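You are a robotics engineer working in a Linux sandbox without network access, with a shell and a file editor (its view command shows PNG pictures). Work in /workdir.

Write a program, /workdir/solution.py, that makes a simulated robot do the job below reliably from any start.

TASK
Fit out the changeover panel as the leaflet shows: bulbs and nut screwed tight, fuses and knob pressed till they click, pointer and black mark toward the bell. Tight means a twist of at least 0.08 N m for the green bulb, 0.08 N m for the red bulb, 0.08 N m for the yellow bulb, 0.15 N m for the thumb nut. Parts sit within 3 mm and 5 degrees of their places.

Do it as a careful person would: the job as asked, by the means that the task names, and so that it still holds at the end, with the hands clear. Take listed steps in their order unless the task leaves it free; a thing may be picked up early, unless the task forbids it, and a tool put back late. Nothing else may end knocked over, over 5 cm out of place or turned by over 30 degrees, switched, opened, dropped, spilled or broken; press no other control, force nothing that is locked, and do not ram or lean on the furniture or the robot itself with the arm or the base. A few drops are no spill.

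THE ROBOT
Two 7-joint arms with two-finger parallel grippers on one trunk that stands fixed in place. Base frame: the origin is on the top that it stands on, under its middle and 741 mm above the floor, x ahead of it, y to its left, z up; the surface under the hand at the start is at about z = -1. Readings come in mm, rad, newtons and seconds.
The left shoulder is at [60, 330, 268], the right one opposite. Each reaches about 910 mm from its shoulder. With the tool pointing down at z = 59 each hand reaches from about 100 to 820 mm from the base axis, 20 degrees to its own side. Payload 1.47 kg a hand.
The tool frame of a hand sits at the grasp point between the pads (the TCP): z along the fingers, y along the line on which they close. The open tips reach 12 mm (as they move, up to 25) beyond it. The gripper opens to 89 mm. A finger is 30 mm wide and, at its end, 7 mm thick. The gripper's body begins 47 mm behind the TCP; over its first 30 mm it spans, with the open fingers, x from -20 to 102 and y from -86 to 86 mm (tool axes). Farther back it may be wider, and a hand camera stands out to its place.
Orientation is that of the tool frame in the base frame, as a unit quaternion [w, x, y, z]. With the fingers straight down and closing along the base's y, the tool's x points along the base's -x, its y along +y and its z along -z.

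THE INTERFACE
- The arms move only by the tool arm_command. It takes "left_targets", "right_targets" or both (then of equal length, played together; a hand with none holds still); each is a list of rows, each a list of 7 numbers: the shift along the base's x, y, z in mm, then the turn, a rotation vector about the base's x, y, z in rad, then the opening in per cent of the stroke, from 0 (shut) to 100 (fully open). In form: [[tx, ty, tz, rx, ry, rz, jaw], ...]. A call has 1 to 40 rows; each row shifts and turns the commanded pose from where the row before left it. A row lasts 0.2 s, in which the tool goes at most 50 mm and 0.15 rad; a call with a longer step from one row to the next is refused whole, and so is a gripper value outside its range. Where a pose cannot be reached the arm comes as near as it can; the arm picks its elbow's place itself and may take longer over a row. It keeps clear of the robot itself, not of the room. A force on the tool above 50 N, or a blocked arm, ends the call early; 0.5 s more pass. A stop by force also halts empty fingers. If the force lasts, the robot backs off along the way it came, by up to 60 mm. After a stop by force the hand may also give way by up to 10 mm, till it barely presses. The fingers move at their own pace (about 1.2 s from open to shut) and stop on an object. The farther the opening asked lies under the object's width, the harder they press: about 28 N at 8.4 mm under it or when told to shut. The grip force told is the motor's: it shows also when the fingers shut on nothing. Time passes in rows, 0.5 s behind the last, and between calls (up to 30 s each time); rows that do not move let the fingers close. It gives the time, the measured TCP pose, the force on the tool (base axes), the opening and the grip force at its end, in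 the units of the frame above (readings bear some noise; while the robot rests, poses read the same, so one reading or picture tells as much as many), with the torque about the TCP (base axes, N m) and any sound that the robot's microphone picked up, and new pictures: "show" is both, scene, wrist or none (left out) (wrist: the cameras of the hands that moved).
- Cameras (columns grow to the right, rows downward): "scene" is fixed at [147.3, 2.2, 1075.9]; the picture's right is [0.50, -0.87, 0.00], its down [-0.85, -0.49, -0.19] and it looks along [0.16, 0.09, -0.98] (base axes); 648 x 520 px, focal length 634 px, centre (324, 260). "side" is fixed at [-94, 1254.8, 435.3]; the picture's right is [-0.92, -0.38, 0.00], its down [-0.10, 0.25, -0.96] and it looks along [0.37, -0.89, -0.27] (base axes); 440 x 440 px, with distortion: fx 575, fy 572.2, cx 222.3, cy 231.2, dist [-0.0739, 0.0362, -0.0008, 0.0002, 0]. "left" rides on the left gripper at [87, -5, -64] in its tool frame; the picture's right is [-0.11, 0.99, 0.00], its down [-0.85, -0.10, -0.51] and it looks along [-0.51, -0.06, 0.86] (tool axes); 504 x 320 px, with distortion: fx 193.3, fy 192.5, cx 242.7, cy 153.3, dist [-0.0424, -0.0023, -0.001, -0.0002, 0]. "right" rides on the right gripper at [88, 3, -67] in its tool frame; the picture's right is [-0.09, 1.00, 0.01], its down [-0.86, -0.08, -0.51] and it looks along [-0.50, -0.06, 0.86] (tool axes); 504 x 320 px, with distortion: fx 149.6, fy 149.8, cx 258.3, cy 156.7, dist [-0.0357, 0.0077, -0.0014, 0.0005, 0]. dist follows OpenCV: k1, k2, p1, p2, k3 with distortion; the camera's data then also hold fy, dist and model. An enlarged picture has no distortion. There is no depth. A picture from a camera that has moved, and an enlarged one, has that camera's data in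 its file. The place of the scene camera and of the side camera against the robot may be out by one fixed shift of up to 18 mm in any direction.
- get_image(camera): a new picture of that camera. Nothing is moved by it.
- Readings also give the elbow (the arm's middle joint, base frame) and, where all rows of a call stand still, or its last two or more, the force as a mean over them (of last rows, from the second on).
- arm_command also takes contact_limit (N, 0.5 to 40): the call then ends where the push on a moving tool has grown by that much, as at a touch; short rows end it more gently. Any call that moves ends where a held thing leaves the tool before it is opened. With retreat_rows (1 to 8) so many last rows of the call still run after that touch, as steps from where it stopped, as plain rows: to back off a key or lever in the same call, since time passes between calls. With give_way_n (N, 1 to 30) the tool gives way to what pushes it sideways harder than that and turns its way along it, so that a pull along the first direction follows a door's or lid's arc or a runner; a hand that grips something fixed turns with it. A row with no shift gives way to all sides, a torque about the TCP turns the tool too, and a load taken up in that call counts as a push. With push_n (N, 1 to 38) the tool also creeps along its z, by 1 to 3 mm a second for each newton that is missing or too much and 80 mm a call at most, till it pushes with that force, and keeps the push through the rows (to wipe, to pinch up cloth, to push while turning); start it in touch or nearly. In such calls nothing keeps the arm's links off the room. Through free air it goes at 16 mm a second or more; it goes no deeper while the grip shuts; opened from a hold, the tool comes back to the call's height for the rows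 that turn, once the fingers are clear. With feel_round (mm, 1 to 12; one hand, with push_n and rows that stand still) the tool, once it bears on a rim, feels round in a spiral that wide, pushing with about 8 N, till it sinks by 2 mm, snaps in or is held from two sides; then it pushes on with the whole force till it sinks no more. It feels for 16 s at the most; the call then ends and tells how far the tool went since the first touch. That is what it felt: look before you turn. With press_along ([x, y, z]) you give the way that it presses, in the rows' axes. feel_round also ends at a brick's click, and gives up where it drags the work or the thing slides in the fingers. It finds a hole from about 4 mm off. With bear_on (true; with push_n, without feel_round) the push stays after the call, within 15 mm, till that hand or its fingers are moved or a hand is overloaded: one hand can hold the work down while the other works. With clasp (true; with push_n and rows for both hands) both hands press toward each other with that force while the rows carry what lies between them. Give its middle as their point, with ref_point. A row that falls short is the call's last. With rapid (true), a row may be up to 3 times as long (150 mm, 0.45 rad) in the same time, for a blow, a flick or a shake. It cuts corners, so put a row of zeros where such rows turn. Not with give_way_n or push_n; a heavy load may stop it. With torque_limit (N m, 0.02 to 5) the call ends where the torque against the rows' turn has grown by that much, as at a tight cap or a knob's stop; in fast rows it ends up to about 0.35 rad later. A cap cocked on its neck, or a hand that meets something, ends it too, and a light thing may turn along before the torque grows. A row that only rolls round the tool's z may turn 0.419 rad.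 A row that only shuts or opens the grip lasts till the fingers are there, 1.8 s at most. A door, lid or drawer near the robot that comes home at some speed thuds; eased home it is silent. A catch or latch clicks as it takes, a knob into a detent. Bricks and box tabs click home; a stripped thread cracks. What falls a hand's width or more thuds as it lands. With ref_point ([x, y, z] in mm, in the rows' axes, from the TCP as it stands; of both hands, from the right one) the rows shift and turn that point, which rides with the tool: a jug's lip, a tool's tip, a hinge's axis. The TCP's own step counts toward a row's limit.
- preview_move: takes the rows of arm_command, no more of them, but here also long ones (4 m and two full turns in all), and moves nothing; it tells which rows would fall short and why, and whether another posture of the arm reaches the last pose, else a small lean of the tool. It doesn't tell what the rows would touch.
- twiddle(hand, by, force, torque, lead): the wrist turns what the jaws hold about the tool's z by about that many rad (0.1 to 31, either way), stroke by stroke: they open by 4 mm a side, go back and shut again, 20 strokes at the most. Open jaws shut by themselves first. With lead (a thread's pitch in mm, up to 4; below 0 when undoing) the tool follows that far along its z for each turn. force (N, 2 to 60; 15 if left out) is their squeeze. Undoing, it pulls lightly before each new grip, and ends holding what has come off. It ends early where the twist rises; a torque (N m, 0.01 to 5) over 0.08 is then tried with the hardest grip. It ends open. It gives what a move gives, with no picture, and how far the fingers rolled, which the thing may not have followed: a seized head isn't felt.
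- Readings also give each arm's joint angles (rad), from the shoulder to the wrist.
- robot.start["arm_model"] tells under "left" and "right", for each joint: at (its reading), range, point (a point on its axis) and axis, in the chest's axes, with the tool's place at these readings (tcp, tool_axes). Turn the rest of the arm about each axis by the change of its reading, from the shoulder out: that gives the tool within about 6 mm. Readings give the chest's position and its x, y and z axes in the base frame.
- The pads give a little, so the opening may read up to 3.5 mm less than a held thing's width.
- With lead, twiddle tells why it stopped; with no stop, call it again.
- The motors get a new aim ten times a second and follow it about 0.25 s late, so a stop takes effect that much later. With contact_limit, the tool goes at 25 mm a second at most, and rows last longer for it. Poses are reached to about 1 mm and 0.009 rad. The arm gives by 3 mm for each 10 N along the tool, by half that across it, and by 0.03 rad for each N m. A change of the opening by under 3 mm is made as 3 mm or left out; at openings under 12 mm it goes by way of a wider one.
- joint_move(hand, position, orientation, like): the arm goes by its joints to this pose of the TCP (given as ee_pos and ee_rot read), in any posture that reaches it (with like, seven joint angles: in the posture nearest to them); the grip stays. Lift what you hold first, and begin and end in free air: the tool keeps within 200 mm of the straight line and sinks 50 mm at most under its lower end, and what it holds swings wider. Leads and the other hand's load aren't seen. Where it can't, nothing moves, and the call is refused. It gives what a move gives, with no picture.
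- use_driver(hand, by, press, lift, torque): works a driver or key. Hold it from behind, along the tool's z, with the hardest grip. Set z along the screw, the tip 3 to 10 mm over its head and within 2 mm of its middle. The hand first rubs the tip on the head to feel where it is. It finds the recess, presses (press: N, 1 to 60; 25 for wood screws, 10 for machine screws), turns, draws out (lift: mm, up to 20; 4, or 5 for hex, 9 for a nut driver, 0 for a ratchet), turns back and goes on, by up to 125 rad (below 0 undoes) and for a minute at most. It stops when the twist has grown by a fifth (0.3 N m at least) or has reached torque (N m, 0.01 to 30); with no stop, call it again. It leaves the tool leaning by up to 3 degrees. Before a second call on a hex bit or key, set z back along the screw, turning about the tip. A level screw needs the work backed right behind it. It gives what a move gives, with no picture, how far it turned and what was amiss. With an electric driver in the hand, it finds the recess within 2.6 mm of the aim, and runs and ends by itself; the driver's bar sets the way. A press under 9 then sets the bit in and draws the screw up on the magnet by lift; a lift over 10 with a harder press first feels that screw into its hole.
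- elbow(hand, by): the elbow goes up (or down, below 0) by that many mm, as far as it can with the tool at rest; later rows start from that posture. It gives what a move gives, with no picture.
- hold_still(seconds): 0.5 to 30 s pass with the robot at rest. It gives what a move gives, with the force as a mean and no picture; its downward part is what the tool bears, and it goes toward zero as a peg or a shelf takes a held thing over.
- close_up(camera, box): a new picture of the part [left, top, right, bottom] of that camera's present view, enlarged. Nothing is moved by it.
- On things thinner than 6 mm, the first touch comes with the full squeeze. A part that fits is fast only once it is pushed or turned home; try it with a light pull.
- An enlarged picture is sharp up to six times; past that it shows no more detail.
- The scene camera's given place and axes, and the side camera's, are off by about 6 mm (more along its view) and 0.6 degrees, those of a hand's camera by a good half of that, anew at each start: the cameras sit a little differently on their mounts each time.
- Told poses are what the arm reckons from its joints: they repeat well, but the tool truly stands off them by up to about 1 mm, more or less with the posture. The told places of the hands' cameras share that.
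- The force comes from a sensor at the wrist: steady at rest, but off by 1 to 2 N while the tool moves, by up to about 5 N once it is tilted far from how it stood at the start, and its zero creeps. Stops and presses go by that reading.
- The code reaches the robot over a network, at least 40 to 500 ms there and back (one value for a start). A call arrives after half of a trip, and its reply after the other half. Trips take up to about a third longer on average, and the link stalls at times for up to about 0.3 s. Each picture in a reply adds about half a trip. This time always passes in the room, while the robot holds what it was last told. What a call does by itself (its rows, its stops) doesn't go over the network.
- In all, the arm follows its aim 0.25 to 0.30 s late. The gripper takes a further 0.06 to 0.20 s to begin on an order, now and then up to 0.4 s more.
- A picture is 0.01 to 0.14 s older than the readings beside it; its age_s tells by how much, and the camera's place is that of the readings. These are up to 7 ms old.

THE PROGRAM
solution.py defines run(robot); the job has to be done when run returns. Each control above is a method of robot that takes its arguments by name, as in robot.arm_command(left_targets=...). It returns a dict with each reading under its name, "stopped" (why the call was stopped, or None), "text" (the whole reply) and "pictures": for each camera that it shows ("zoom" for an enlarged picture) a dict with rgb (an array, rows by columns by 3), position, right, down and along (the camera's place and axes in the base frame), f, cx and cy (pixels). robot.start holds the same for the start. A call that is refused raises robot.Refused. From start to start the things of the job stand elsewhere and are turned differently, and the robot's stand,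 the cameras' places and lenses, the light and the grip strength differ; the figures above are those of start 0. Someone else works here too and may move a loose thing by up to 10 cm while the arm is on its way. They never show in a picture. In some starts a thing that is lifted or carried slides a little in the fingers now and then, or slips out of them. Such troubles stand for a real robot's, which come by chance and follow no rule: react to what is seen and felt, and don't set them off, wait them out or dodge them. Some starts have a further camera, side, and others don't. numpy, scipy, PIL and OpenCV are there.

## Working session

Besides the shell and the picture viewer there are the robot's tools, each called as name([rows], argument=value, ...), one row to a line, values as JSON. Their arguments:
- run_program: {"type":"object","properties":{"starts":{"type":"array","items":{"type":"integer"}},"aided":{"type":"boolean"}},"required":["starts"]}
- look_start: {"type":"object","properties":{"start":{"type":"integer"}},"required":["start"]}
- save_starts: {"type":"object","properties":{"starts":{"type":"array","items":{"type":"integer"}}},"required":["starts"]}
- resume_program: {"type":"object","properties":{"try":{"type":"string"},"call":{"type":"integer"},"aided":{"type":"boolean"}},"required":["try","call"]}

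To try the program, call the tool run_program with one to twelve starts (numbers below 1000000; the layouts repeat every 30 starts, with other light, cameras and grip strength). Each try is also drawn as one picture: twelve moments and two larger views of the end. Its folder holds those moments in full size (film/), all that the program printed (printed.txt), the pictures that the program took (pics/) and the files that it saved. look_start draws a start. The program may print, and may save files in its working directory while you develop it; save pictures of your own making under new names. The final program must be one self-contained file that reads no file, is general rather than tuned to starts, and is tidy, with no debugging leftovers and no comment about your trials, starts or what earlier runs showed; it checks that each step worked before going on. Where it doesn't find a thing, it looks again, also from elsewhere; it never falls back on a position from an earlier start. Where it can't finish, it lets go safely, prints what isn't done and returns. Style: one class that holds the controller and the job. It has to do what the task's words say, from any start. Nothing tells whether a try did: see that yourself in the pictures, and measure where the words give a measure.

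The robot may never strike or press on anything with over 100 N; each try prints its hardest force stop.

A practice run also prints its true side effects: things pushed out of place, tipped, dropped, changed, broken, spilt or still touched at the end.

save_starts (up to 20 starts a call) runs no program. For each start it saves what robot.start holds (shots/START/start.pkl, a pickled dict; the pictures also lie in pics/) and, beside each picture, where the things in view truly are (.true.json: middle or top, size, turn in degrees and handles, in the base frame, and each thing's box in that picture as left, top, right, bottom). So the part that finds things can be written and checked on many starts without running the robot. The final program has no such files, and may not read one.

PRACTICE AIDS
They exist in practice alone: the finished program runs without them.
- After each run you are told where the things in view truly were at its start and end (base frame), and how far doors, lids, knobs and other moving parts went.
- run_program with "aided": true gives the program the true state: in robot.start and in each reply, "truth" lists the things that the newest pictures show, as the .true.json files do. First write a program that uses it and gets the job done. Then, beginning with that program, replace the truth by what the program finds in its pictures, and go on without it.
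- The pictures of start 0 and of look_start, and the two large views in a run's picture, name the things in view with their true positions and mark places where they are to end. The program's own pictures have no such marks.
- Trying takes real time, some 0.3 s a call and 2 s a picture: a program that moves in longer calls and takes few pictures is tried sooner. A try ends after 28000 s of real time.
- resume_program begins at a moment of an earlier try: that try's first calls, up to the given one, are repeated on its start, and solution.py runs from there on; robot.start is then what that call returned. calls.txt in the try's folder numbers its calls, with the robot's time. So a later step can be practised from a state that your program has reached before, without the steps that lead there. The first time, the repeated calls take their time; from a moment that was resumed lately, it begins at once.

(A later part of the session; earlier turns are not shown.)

View /workdir/runs/002_start0/pics/001_zoom.png

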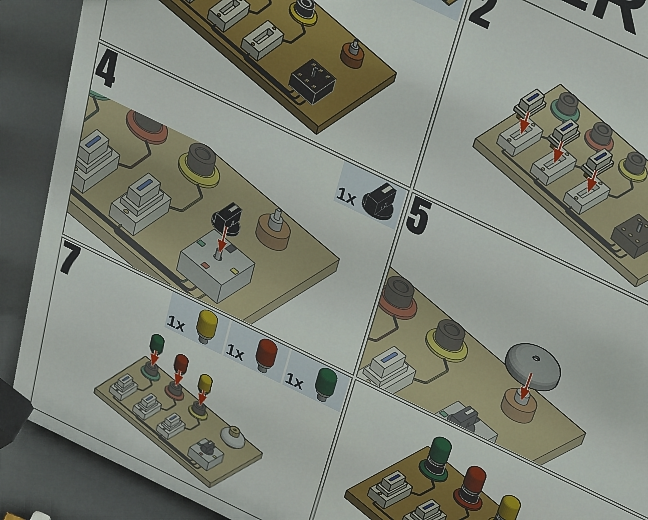

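View /workdir/runs/002_start0/pics/002_zoom.png

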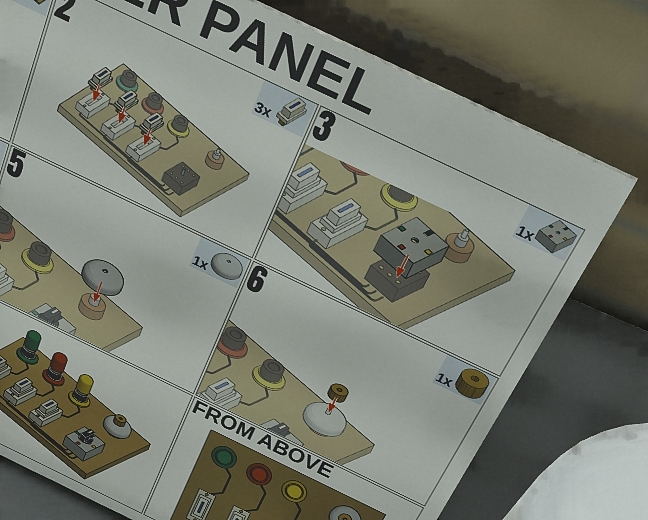

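View /workdir/runs/002_start0/pics/003_zoom.png

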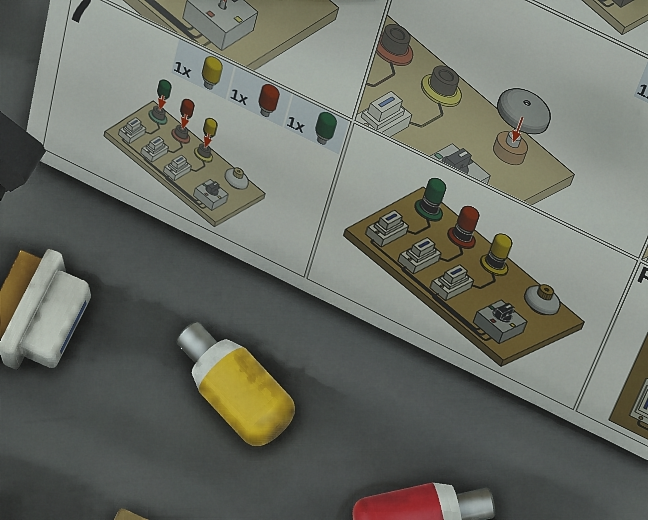

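View /workdir/runs/002_start0/pics/004_zoom.png

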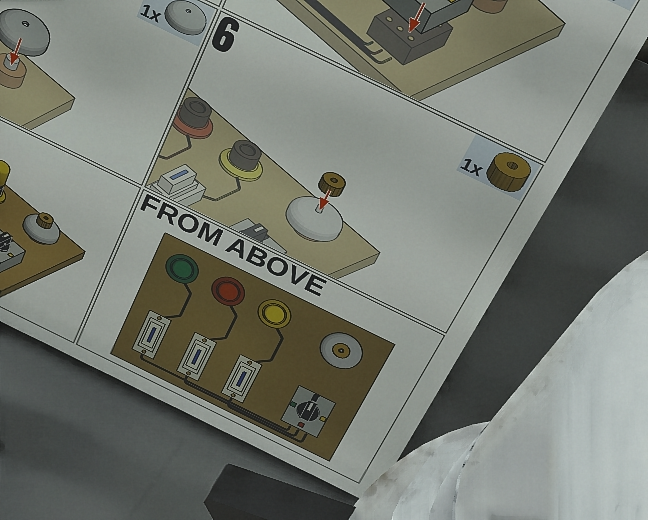

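View /workdir/runs/002_start0/pics/005_zoom.png

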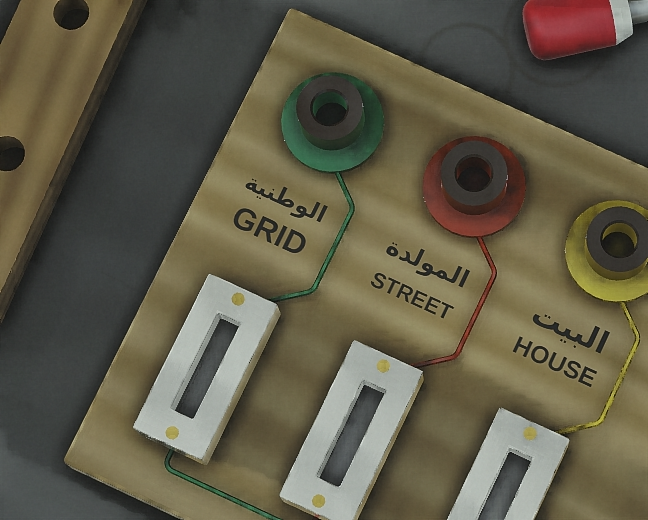

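View /workdir/runs/002_start0/pics/006_zoom.png

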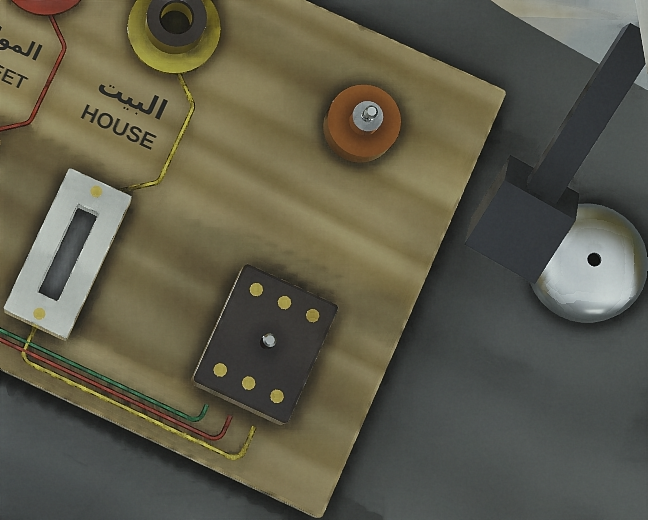

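View /workdir/runs/002_start0/pics/007_zoom.png

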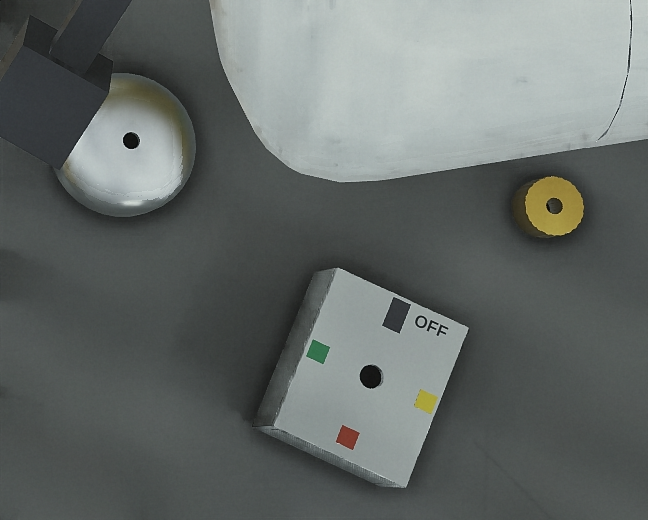

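View /workdir/runs/002_start0/pics/008_zoom.png

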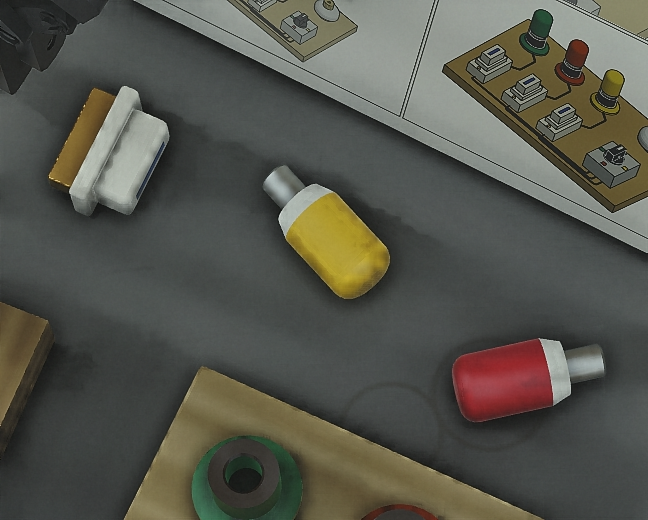

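View /workdir/runs/002_start0/pics/009_zoom.png

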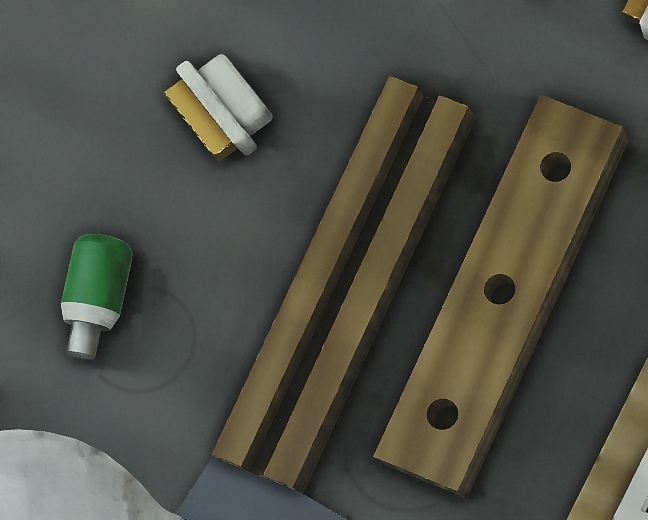

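```bash
cd /workdir; cat > survey.py <<'E'
import pickle, json, numpy as np, glob
from PIL import Image
ims=[]
for s in range(20):
    d=pickle.load(open(f'shots/{s}/start.pkl','rb'))
    T={}
    for c in ['scene','left','right','side']:
        try:
            for t in json.load(open(f'shots/{s}/pics/000_{c}.true.json'))['things']:
                T[(t['name'],tuple(t['centre']))]=t
        except Exception as e: print(e)
    print('==',s,d['left_ee_pos'],d['right_ee_pos'],{k:(v['rgb'].shape,v['f'],list(v['position'].round())) if k in('scene',) else v['f'] for k,v in d['pictures'].items()})
    print('; '.join(f"{t['name']} {[int(x) for x in t['centre']]} y{int(t['yaw'])} t{t['tilt']}" for t in T.values()))
    ims.append(d['pictures']['scene']['rgb'])
for k in range(0,20,6):
    g=ims[k:k+6]
    while len(g)<6:g.append(np.zeros_like(ims[0]))
    Image.fromarray(np.vstack([np.hstack(g[:3]),np.hstack(g[3:])])).save(f'pics/m{k}.png')
E
python3 survey.py
```

```text
== 0 [389.1, 321.8, 304.6] [383.2, -80.6, 313.6] {'scene': ((520, 648, 3), 633.7, [np.float64(147.0), np.float64(2.0), np.float64(1076.0)]), 'right': 149.6, 'left': 193.3, 'side': 575.0}
changeover panel [299, 65, 32] y-85 t0; switch cover [336, -282, 14] y-85 t0; bell gong [373, -163, 9] y-20 t0; green bulb [171, 485, 13] y104 t90; red bulb [458, 123, 13] y81 t90; yellow bulb [470, 228, 13] y-108 t90; porcelain fuse [287, 487, 10] y-21 t90; porcelain fuse [455, 320, 10] y-84 t90; porcelain fuse [485, 424, 10] y40 t90; pointer knob [160, -250, 10] y38 t0; thumb nut [434, -318, 6] y-46 t0; bulb block [275, 310, 11] y-82 t0; grooved block [242, 382, 9] y-82 t0; leaflet [624, 162, 132] y-87 t0; istikan tea glass [571, 607, 44] y-29 t0
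== 1 [461.2, 31.4, 284.7] [457.6, -396.3, 255.9] {'scene': ((520, 648, 3), 521.1, [np.float64(198.0), np.float64(18.0), np.float64(1038.0)]), 'right': 129.1, 'left': 137.7, 'side': 378.5}
changeover panel [373, -145, 27] y-80 t0; switch cover [539, -366, 9] y-111 t0; bell gong [400, -419, 4] y-108 t0; green bulb [506, -6, 8] y-25 t90; red bulb [533, -134, 8] y-107 t90; yellow bulb [190, 230, 8] y-149 t90; porcelain fuse [189, -60, 5] y115 t90; porcelain fuse [74, 72, 5] y59 t90; porcelain fuse [518, 171, 5] y35 t90; pointer knob [205, -389, 5] y-11 t0; thumb nut [457, -482, 1] y-162 t0; bulb block [361, 94, 6] y-81 t0; leaflet [693, -96, 127] y-84 t0; grooved block [320, 162, 4] y-80 t0; broad beans tin [801, -577, 48] y-95 t0
== 2 [451.4, 103.1, 248.3] [432.4, -284.9, 308.1] {'scene': ((520, 648, 3), 526.7, [np.float64(-127.0), np.float64(-234.0), np.float64(1034.0)]), 'right': 164.0, 'left': 170.6, 'side': 383.7}
changeover panel [273, -43, 29] y-81 t0; switch cover [333, -263, 11] y148 t0; bell gong [257, -484, 6] y180 t0; green bulb [111, -45, 10] y165 t90; red bulb [480, 39, 10] y97 t90; yellow bulb [452, 198, 10] y65 t90; porcelain fuse [41, 204, 7] y12 t90; porcelain fuse [202, 381, 7] y-170 t90; porcelain fuse [284, 364, 7] y-13 t90; pointer knob [220, -265, 7] y151 t0; thumb nut [262, -409, 3] y-54 t0; leaflet [631, -9, 129] y-81 t0; bulb block [261, 182, 8] y-81 t0; grooved block [286, 287, 6] y-89 t0; broad beans tin [730, -497, 50] y-43 t0
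== 3 [384.0, 513.0, 318.3] [463.0, -15.9, 261.8] {'scene': ((520, 648, 3), 557.6, [np.float64(-11.0), np.float64(-56.0), np.float64(1100.0)]), 'right': 132.6, 'left': 134.8, 'side': 458.0}
changeover panel [296, 135, 32] y-95 t0; switch cover [292, -224, 14] y31 t0; bell gong [376, -266, 9] y-91 t0; green bulb [441, 36, 13] y-95 t90; red bulb [520, 433, 13] y15 t90; yellow bulb [470, 170, 13] y-116 t90; porcelain fuse [359, 549, 10] y160 t90; porcelain fuse [479, 318, 10] y-83 t90; porcelain fuse [92, 220, 10] y-67 t90; pointer knob [446, -21, 10] y-33 t0; thumb nut [190, -210, 6] y-79 t0; leaflet [624, 98, 132] y-93 t0; grooved block [336, 468, 9] y-102 t0; bulb block [332, 376, 11] y-105 t0; istikan tea glass [659, 539, 45] y-93 t0; blue-rimmed tea saucer [659, 539, 9] y-106 t0
== 4 [367.3, 135.9, 317.1] [410.4, -214.0, 292.5] {'scene': ((520, 648, 3), 570.4, [np.float64(97.0), np.float64(-68.0), np.float64(1083.0)]), 'right': 135.0, 'left': 151.0, 'side': 534.6}
changeover panel [357, -85, 23] y-72 t0; switch cover [282, -467, 5] y-92 t0; bell gong [340, -354, 0] y-164 t0; green bulb [472, 205, 4] y20 t90; red bulb [105, 158, 4] y120 t90; yellow bulb [157, -43, 4] y-99 t90; porcelain fuse [167, 306, 1] y21 t90; porcelain fuse [415, 328, 1] y-63 t90; porcelain fuse [304, 323, 1] y-91 t90; pointer knob [89, -192, 1] y-177 t0; thumb nut [474, -376, -3] y62 t0; bulb block [283, 159, 2] y-77 t0; grooved block [291, 247, 0] y-83 t0; leaflet [656, -45, 123] y-82 t0
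== 5 [354.2, 298.1, 324.3] [388.8, -52.1, 316.9] {'scene': ((520, 648, 3), 546.7, [np.float64(3.0), np.float64(9.0), np.float64(1057.0)]), 'right': 149.8, 'left': 149.9, 'side': 441.6}
changeover panel [298, 62, 23] y-104 t0; switch cover [251, -363, 5] y-82 t0; bell gong [295, -199, 0] y51 t0; green bulb [352, 279, 4] y49 t90; red bulb [486, 250, 4] y122 t90; yellow bulb [222, 366, 4] y130 t90; porcelain fuse [359, 537, 1] y45 t90; porcelain fuse [582, 368, 1] y30 t90; porcelain fuse [494, 442, 1] y99 t90; pointer knob [434, -229, 1] y79 t0; thumb nut [239, -250, -3] y-102 t0; bulb block [332, 322, 2] y-94 t0; grooved block [317, 457, 0] y-90 t0; leaflet [649, 69, 123] y-92 t0
== 6 [462.2, -23.1, 297.7] [400.4, -500.5, 328.5] {'scene': ((520, 648, 3), 527.3, [np.float64(168.0), np.float64(-66.0), np.float64(1184.0)]), 'right': 184.4, 'left': 147.5, 'side': 352.0}
changeover panel [343, -205, 26] y-80 t0; switch cover [578, -526, 9] y176 t0; bell gong [167, -396, 4] y-77 t0; green bulb [167, -153, 8] y122 t90; red bulb [461, 74, 8] y-6 t90; yellow bulb [493, -154, 8] y31 t90; porcelain fuse [70, -164, 5] y-53 t90; porcelain fuse [344, 236, 5] y49 t90; porcelain fuse [126, 149, 5] y-103 t90; pointer knob [169, -296, 4] y-180 t0; thumb nut [449, -478, 1] y15 t0; leaflet [660, -141, 126] y-81 t0; bulb block [306, 27, 6] y-82 t0; grooved block [325, 118, 3] y-74 t0
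== 7 [431.3, 167.1, 239.8] [421.5, -191.1, 302.7] {'scene': ((520, 648, 3), 579.5, [np.float64(42.0), np.float64(-44.0), np.float64(1060.0)]), 'right': 151.0, 'left': 141.8, 'side': 427.3}
changeover panel [309, -61, 26] y-77 t0; switch cover [432, -354, 9] y114 t0; bell gong [301, -382, 4] y-77 t0; green bulb [482, -34, 8] y23 t90; red bulb [463, 39, 8] y107 t90; yellow bulb [87, 147, 8] y86 t90; porcelain fuse [217, 331, 5] y-90 t90; porcelain fuse [450, 280, 5] y77 t90; porcelain fuse [437, 189, 5] y44 t90; pointer knob [348, -509, 4] y80 t0; thumb nut [465, -259, 1] y127 t0; bulb block [275, 161, 6] y-77 t0; leaflet [638, 44, 126] y-79 t0; grooved block [221, 256, 3] y-70 t0; istikan tea glass [555, 440, 39] y-119 t0; blue-rimmed tea saucer [555, 440, 3] y-131 t0
== 8 [459.8, 54.0, 254.4] [457.8, -443.0, 284.1] {'scene': ((520, 648, 3), 604.5, [np.float64(-55.0), np.float64(-18.0), np.float64(1066.0)]), 'right': 140.7, 'left': 181.5, 'side': 424.9}
changeover panel [313, -180, 26] y-85 t0; switch cover [342, -645, 9] y2 t0; bell gong [375, -457, 4] y-61 t0; green bulb [135, 213, 8] y-136 t90; red bulb [460, 1, 8] y73 t90; yellow bulb [295, 88, 8] y175 t90; porcelain fuse [308, 271, 5] y53 t90; porcelain fuse [479, 181, 5] y43 t90; porcelain fuse [153, 50, 5] y-5 t90; pointer knob [491, -497, 4] y-178 t0; thumb nut [470, -331, 1] y178 t0; bulb block [306, 49, 6] y-84 t0; grooved block [266, 145, 3] y-81 t0; leaflet [645, -199, 126] y-81 t0; istikan tea glass [625, 385, 39] y-55 t0; blue-rimmed tea saucer [625, 385, 3] y-67 t0
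== 9 [453.3, 93.2, 267.7] [387.2, -254.7, 294.2] {'scene': ((520, 648, 3), 641.6, [np.float64(-88.0), np.float64(-110.0), np.float64(1046.0)]), 'right': 153.5, 'left': 133.1, 'side': 410.6}
changeover panel [348, -39, 29] y-92 t0; switch cover [429, -286, 12] y146 t0; bell gong [400, -390, 7] y136 t0; green bulb [242, 378, 11] y83 t90; red bulb [188, 251, 11] y159 t90; yellow bulb [386, 383, 11] y82 t90; porcelain fuse [179, 133, 8] y-98 t90; porcelain fuse [476, 353, 8] y91 t90; porcelain fuse [507, -16, 8] y-67 t90; pointer knob [330, -306, 7] y-149 t0; thumb nut [253, -337, 4] y120 t0; bulb block [346, 202, 9] y-104 t0; leaflet [657, -46, 129] y-91 t0; grooved block [382, 281, 6] y-98 t0; istikan tea glass [675, 402, 42] y-43 t0
== 10 [386.9, 58.7, 339.6] [436.8, -281.6, 340.6] {'scene': ((520, 648, 3), 704.7, [np.float64(3.0), np.float64(-136.0), np.float64(1002.0)]), 'right': 150.5, 'left': 195.3, 'side': 487.7}
changeover panel [330, -192, 23] y-94 t0; switch cover [346, -488, 6] y-166 t0; bell gong [489, -263, 1] y142 t0; green bulb [513, -68, 5] y100 t90; red bulb [473, 229, 5] y-17 t90; yellow bulb [164, -36, 5] y-103 t90; porcelain fuse [592, 29, 2] y163 t90; porcelain fuse [202, 173, 2] y121 t90; porcelain fuse [517, 13, 2] y89 t90; pointer knob [83, -453, 1] y-35 t0; thumb nut [326, -386, -2] y-129 t0; leaflet [647, -270, 123] y-97 t0; bulb block [349, 58, 3] y-96 t0; grooved block [378, 140, 0] y-92 t0
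== 11 [492.8, -8.2, 310.6] [436.4, -473.6, 343.8] {'scene': ((520, 648, 3), 473.7, [np.float64(1.0), np.float64(52.0), np.float64(1035.0)]), 'right': 196.4, 'left': 152.7, 'side': 436.6}
changeover panel [382, -142, 32] y-77 t0; switch cover [425, -443, 14] y43 t0; bell gong [120, -193, 9] y82 t0; green bulb [407, 83, 13] y146 t90; red bulb [201, -130, 13] y-88 t90; yellow bulb [467, 198, 13] y-79 t90; porcelain fuse [100, -66, 10] y23 t90; porcelain fuse [106, 158, 10] y107 t90; porcelain fuse [272, 279, 10] y-156 t90; pointer knob [319, -520, 10] y41 t0; thumb nut [214, -303, 6] y-153 t0; leaflet [650, -101, 132] y-86 t0; bulb block [314, 139, 11] y-82 t0; broad beans tin [736, -555, 53] y-26 t0; grooved block [302, 223, 9] y-82 t0
== 12 [492.0, -15.9, 301.5] [396.0, -446.6, 302.5] {'scene': ((520, 648, 3), 545.4, [np.float64(-68.0), np.float64(23.0), np.float64(1060.0)]), 'right': 147.4, 'left': 133.3, 'side': 366.2}
changeover panel [305, -141, 23] y-86 t0; switch cover [271, -408, 6] y-85 t0; bell gong [298, -533, 1] y-19 t0; green bulb [407, 288, 5] y59 t90; red bulb [462, -168, 5] y-54 t90; yellow bulb [102, -131, 5] y-25 t90; porcelain fuse [455, 6, 2] y-100 t90; porcelain fuse [77, 198, 2] y-152 t90; porcelain fuse [182, 254, 2] y-3 t90; pointer knob [417, -450, 1] y108 t0; thumb nut [564, -499, -2] y119 t0; leaflet [636, -104, 123] y-85 t0; bulb block [287, 120, 3] y-85 t0; grooved block [275, 197, 0] y-89 t0
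== 13 [455.0, -83.8, 255.4] [186.4, -709.8, 304.9] {'scene': ((520, 648, 3), 667.6, [np.float64(472.0), np.float64(-318.0), np.float64(1452.0)]), 'right': 134.1, 'left': 152.3, 'side': 552.6}
changeover panel [410, -176, 29] y-82 t0; switch cover [607, -404, 11] y95 t0; bell gong [211, -397, 6] y87 t0; green bulb [346, 229, 10] y148 t90; red bulb [134, -203, 10] y126 t90; yellow bulb [165, 201, 10] y75 t90; porcelain fuse [84, 29, 7] y33 t90; porcelain fuse [559, 158, 7] y-124 t90; porcelain fuse [467, 106, 7] y63 t90; pointer knob [400, -513, 7] y101 t0; thumb nut [235, -516, 3] y20 t0; leaflet [659, -101, 129] y-83 t0; bulb block [319, 46, 8] y-81 t0; grooved block [305, 129, 6] y-81 t0
== 14 [382.7, 82.8, 329.6] [409.6, -216.8, 303.0] {'scene': ((520, 648, 3), 509.8, [np.float64(41.0), np.float64(-220.0), np.float64(1047.0)]), 'right': 146.4, 'left': 148.3, 'side': 537.3}
changeover panel [280, -109, 27] y19 t0; switch cover [168, -428, 9] y20 t0; bell gong [367, -387, 4] y176 t0; green bulb [472, 148, 8] y132 t90; red bulb [359, 143, 8] y105 t90; yellow bulb [327, 298, 8] y-159 t90; porcelain fuse [180, 258, 5] y-105 t90; porcelain fuse [105, 90, 5] y-95 t90; porcelain fuse [400, 220, 5] y164 t90; pointer knob [478, -466, 5] y-33 t0; thumb nut [259, -378, 1] y-81 t0; leaflet [603, -110, 127] y-82 t0; bulb block [272, 75, 6] y-73 t0; grooved block [238, 184, 4] y-75 t0
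== 15 [432.9, 163.8, 259.8] [426.8, -179.5, 258.3] {'scene': ((520, 648, 3), 714.3, [np.float64(-69.0), np.float64(96.0), np.float64(1383.0)]), 'right': 199.1, 'left': 144.5, 'side': 473.5}
changeover panel [321, -26, 25] y-98 t0; switch cover [231, -373, 7] y43 t0; bell gong [399, -298, 2] y123 t0; green bulb [177, 371, 6] y47 t90; red bulb [490, 280, 6] y19 t90; yellow bulb [125, 83, 6] y-28 t90; porcelain fuse [142, 161, 3] y-163 t90; porcelain fuse [34, 138, 3] y-105 t90; porcelain fuse [491, 194, 3] y-18 t90; pointer knob [91, -162, 3] y170 t0; thumb nut [343, -388, -1] y-67 t0; leaflet [599, -108, 125] y-96 t0; bulb block [297, 222, 4] y-87 t0; grooved block [296, 311, 2] y-77 t0
== 16 [462.8, 11.7, 259.0] [385.1, -256.9, 286.1] {'scene': ((520, 648, 3), 598.6, [np.float64(-89.0), np.float64(-116.0), np.float64(1055.0)]), 'right': 141.4, 'left': 230.1, 'side': 472.1}
changeover panel [387, -117, 27] y-77 t0; switch cover [288, -507, 9] y-141 t0; bell gong [352, -377, 4] y8 t0; green bulb [477, 177, 8] y107 t90; red bulb [198, 246, 8] y152 t90; yellow bulb [415, 311, 8] y73 t90; porcelain fuse [282, 301, 5] y138 t90; porcelain fuse [310, 144, 6] y-77 t70; porcelain fuse [123, -8, 5] y-13 t90; pointer knob [449, -381, 5] y-157 t0; thumb nut [205, -485, 1] y-77 t0; leaflet [640, -99, 127] y-75 t0; bulb block [287, 96, 6] y-77 t0; grooved block [268, 179, 4] y-77 t0
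== 17 [388.5, -49.6, 337.6] [355.8, -459.9, 329.4] {'scene': ((520, 648, 3), 567.8, [np.float64(644.0), np.float64(-199.0), np.float64(1055.0)]), 'right': 156.9, 'left': 168.5, 'side': 500.2}
changeover panel [382, -198, 29] y-80 t0; switch cover [242, -424, 11] y-108 t0; bell gong [396, -414, 6] y-56 t0; green bulb [104, -88, 10] y-33 t90; red bulb [159, -170, 10] y161 t90; yellow bulb [418, 275, 10] y-50 t90; porcelain fuse [499, 9, 7] y-91 t90; porcelain fuse [138, 230, 7] y123 t90; porcelain fuse [229, 250, 7] y14 t90; pointer knob [536, -553, 7] y-144 t0; thumb nut [187, -364, 3] y37 t0; bulb block [361, 111, 8] y-71 t0; leaflet [683, -58, 129] y-77 t0; grooved block [295, 195, 6] y-53 t0
== 18 [384.6, 257.9, 320.8] [454.6, -86.4, 259.9] {'scene': ((520, 648, 3), 650.2, [np.float64(-72.0), np.float64(165.0), np.float64(1123.0)]), 'right': 139.0, 'left': 217.6, 'side': 339.3}
changeover panel [297, 38, 27] y-103 t0; switch cover [251, -433, 10] y-79 t0; bell gong [278, -274, 5] y-113 t0; green bulb [489, 40, 9] y-63 t90; red bulb [442, -87, 9] y135 t90; yellow bulb [512, 436, 9] y99 t90; porcelain fuse [566, 378, 6] y-19 t90; porcelain fuse [554, 254, 6] y150 t90; porcelain fuse [186, 445, 6] y-99 t90; pointer knob [139, -269, 5] y-91 t0; thumb nut [30, -117, 2] y148 t0; leaflet [637, -25, 127] y-104 t0; bulb block [395, 242, 7] y-102 t0; grooved block [392, 374, 4] y-138 t0
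== 19 [402.0, 229.0, 268.8] [422.7, -188.1, 313.3] {'scene': ((520, 648, 3), 591.0, [np.float64(30.0), np.float64(-55.0), np.float64(1070.0)]), 'right': 166.5, 'left': 161.1, 'side': 391.7}
changeover panel [334, -44, 27] y-93 t0; switch cover [193, -321, 9] y3 t0; bell gong [273, -433, 4] y-80 t0; green bulb [491, 169, 8] y47 t90; red bulb [95, 224, 8] y124 t90; yellow bulb [513, 49, 8] y30 t90; porcelain fuse [517, 240, 5] y70 t90; porcelain fuse [170, 256, 5] y-166 t90; porcelain fuse [285, 411, 5] y-12 t90; pointer knob [505, -385, 5] y143 t0; thumb nut [386, -267, 1] y-41 t0; bulb block [350, 210, 6] y-94 t0; grooved block [327, 322, 4] y-103 t0; leaflet [656, -53, 127] y-90 t0
```

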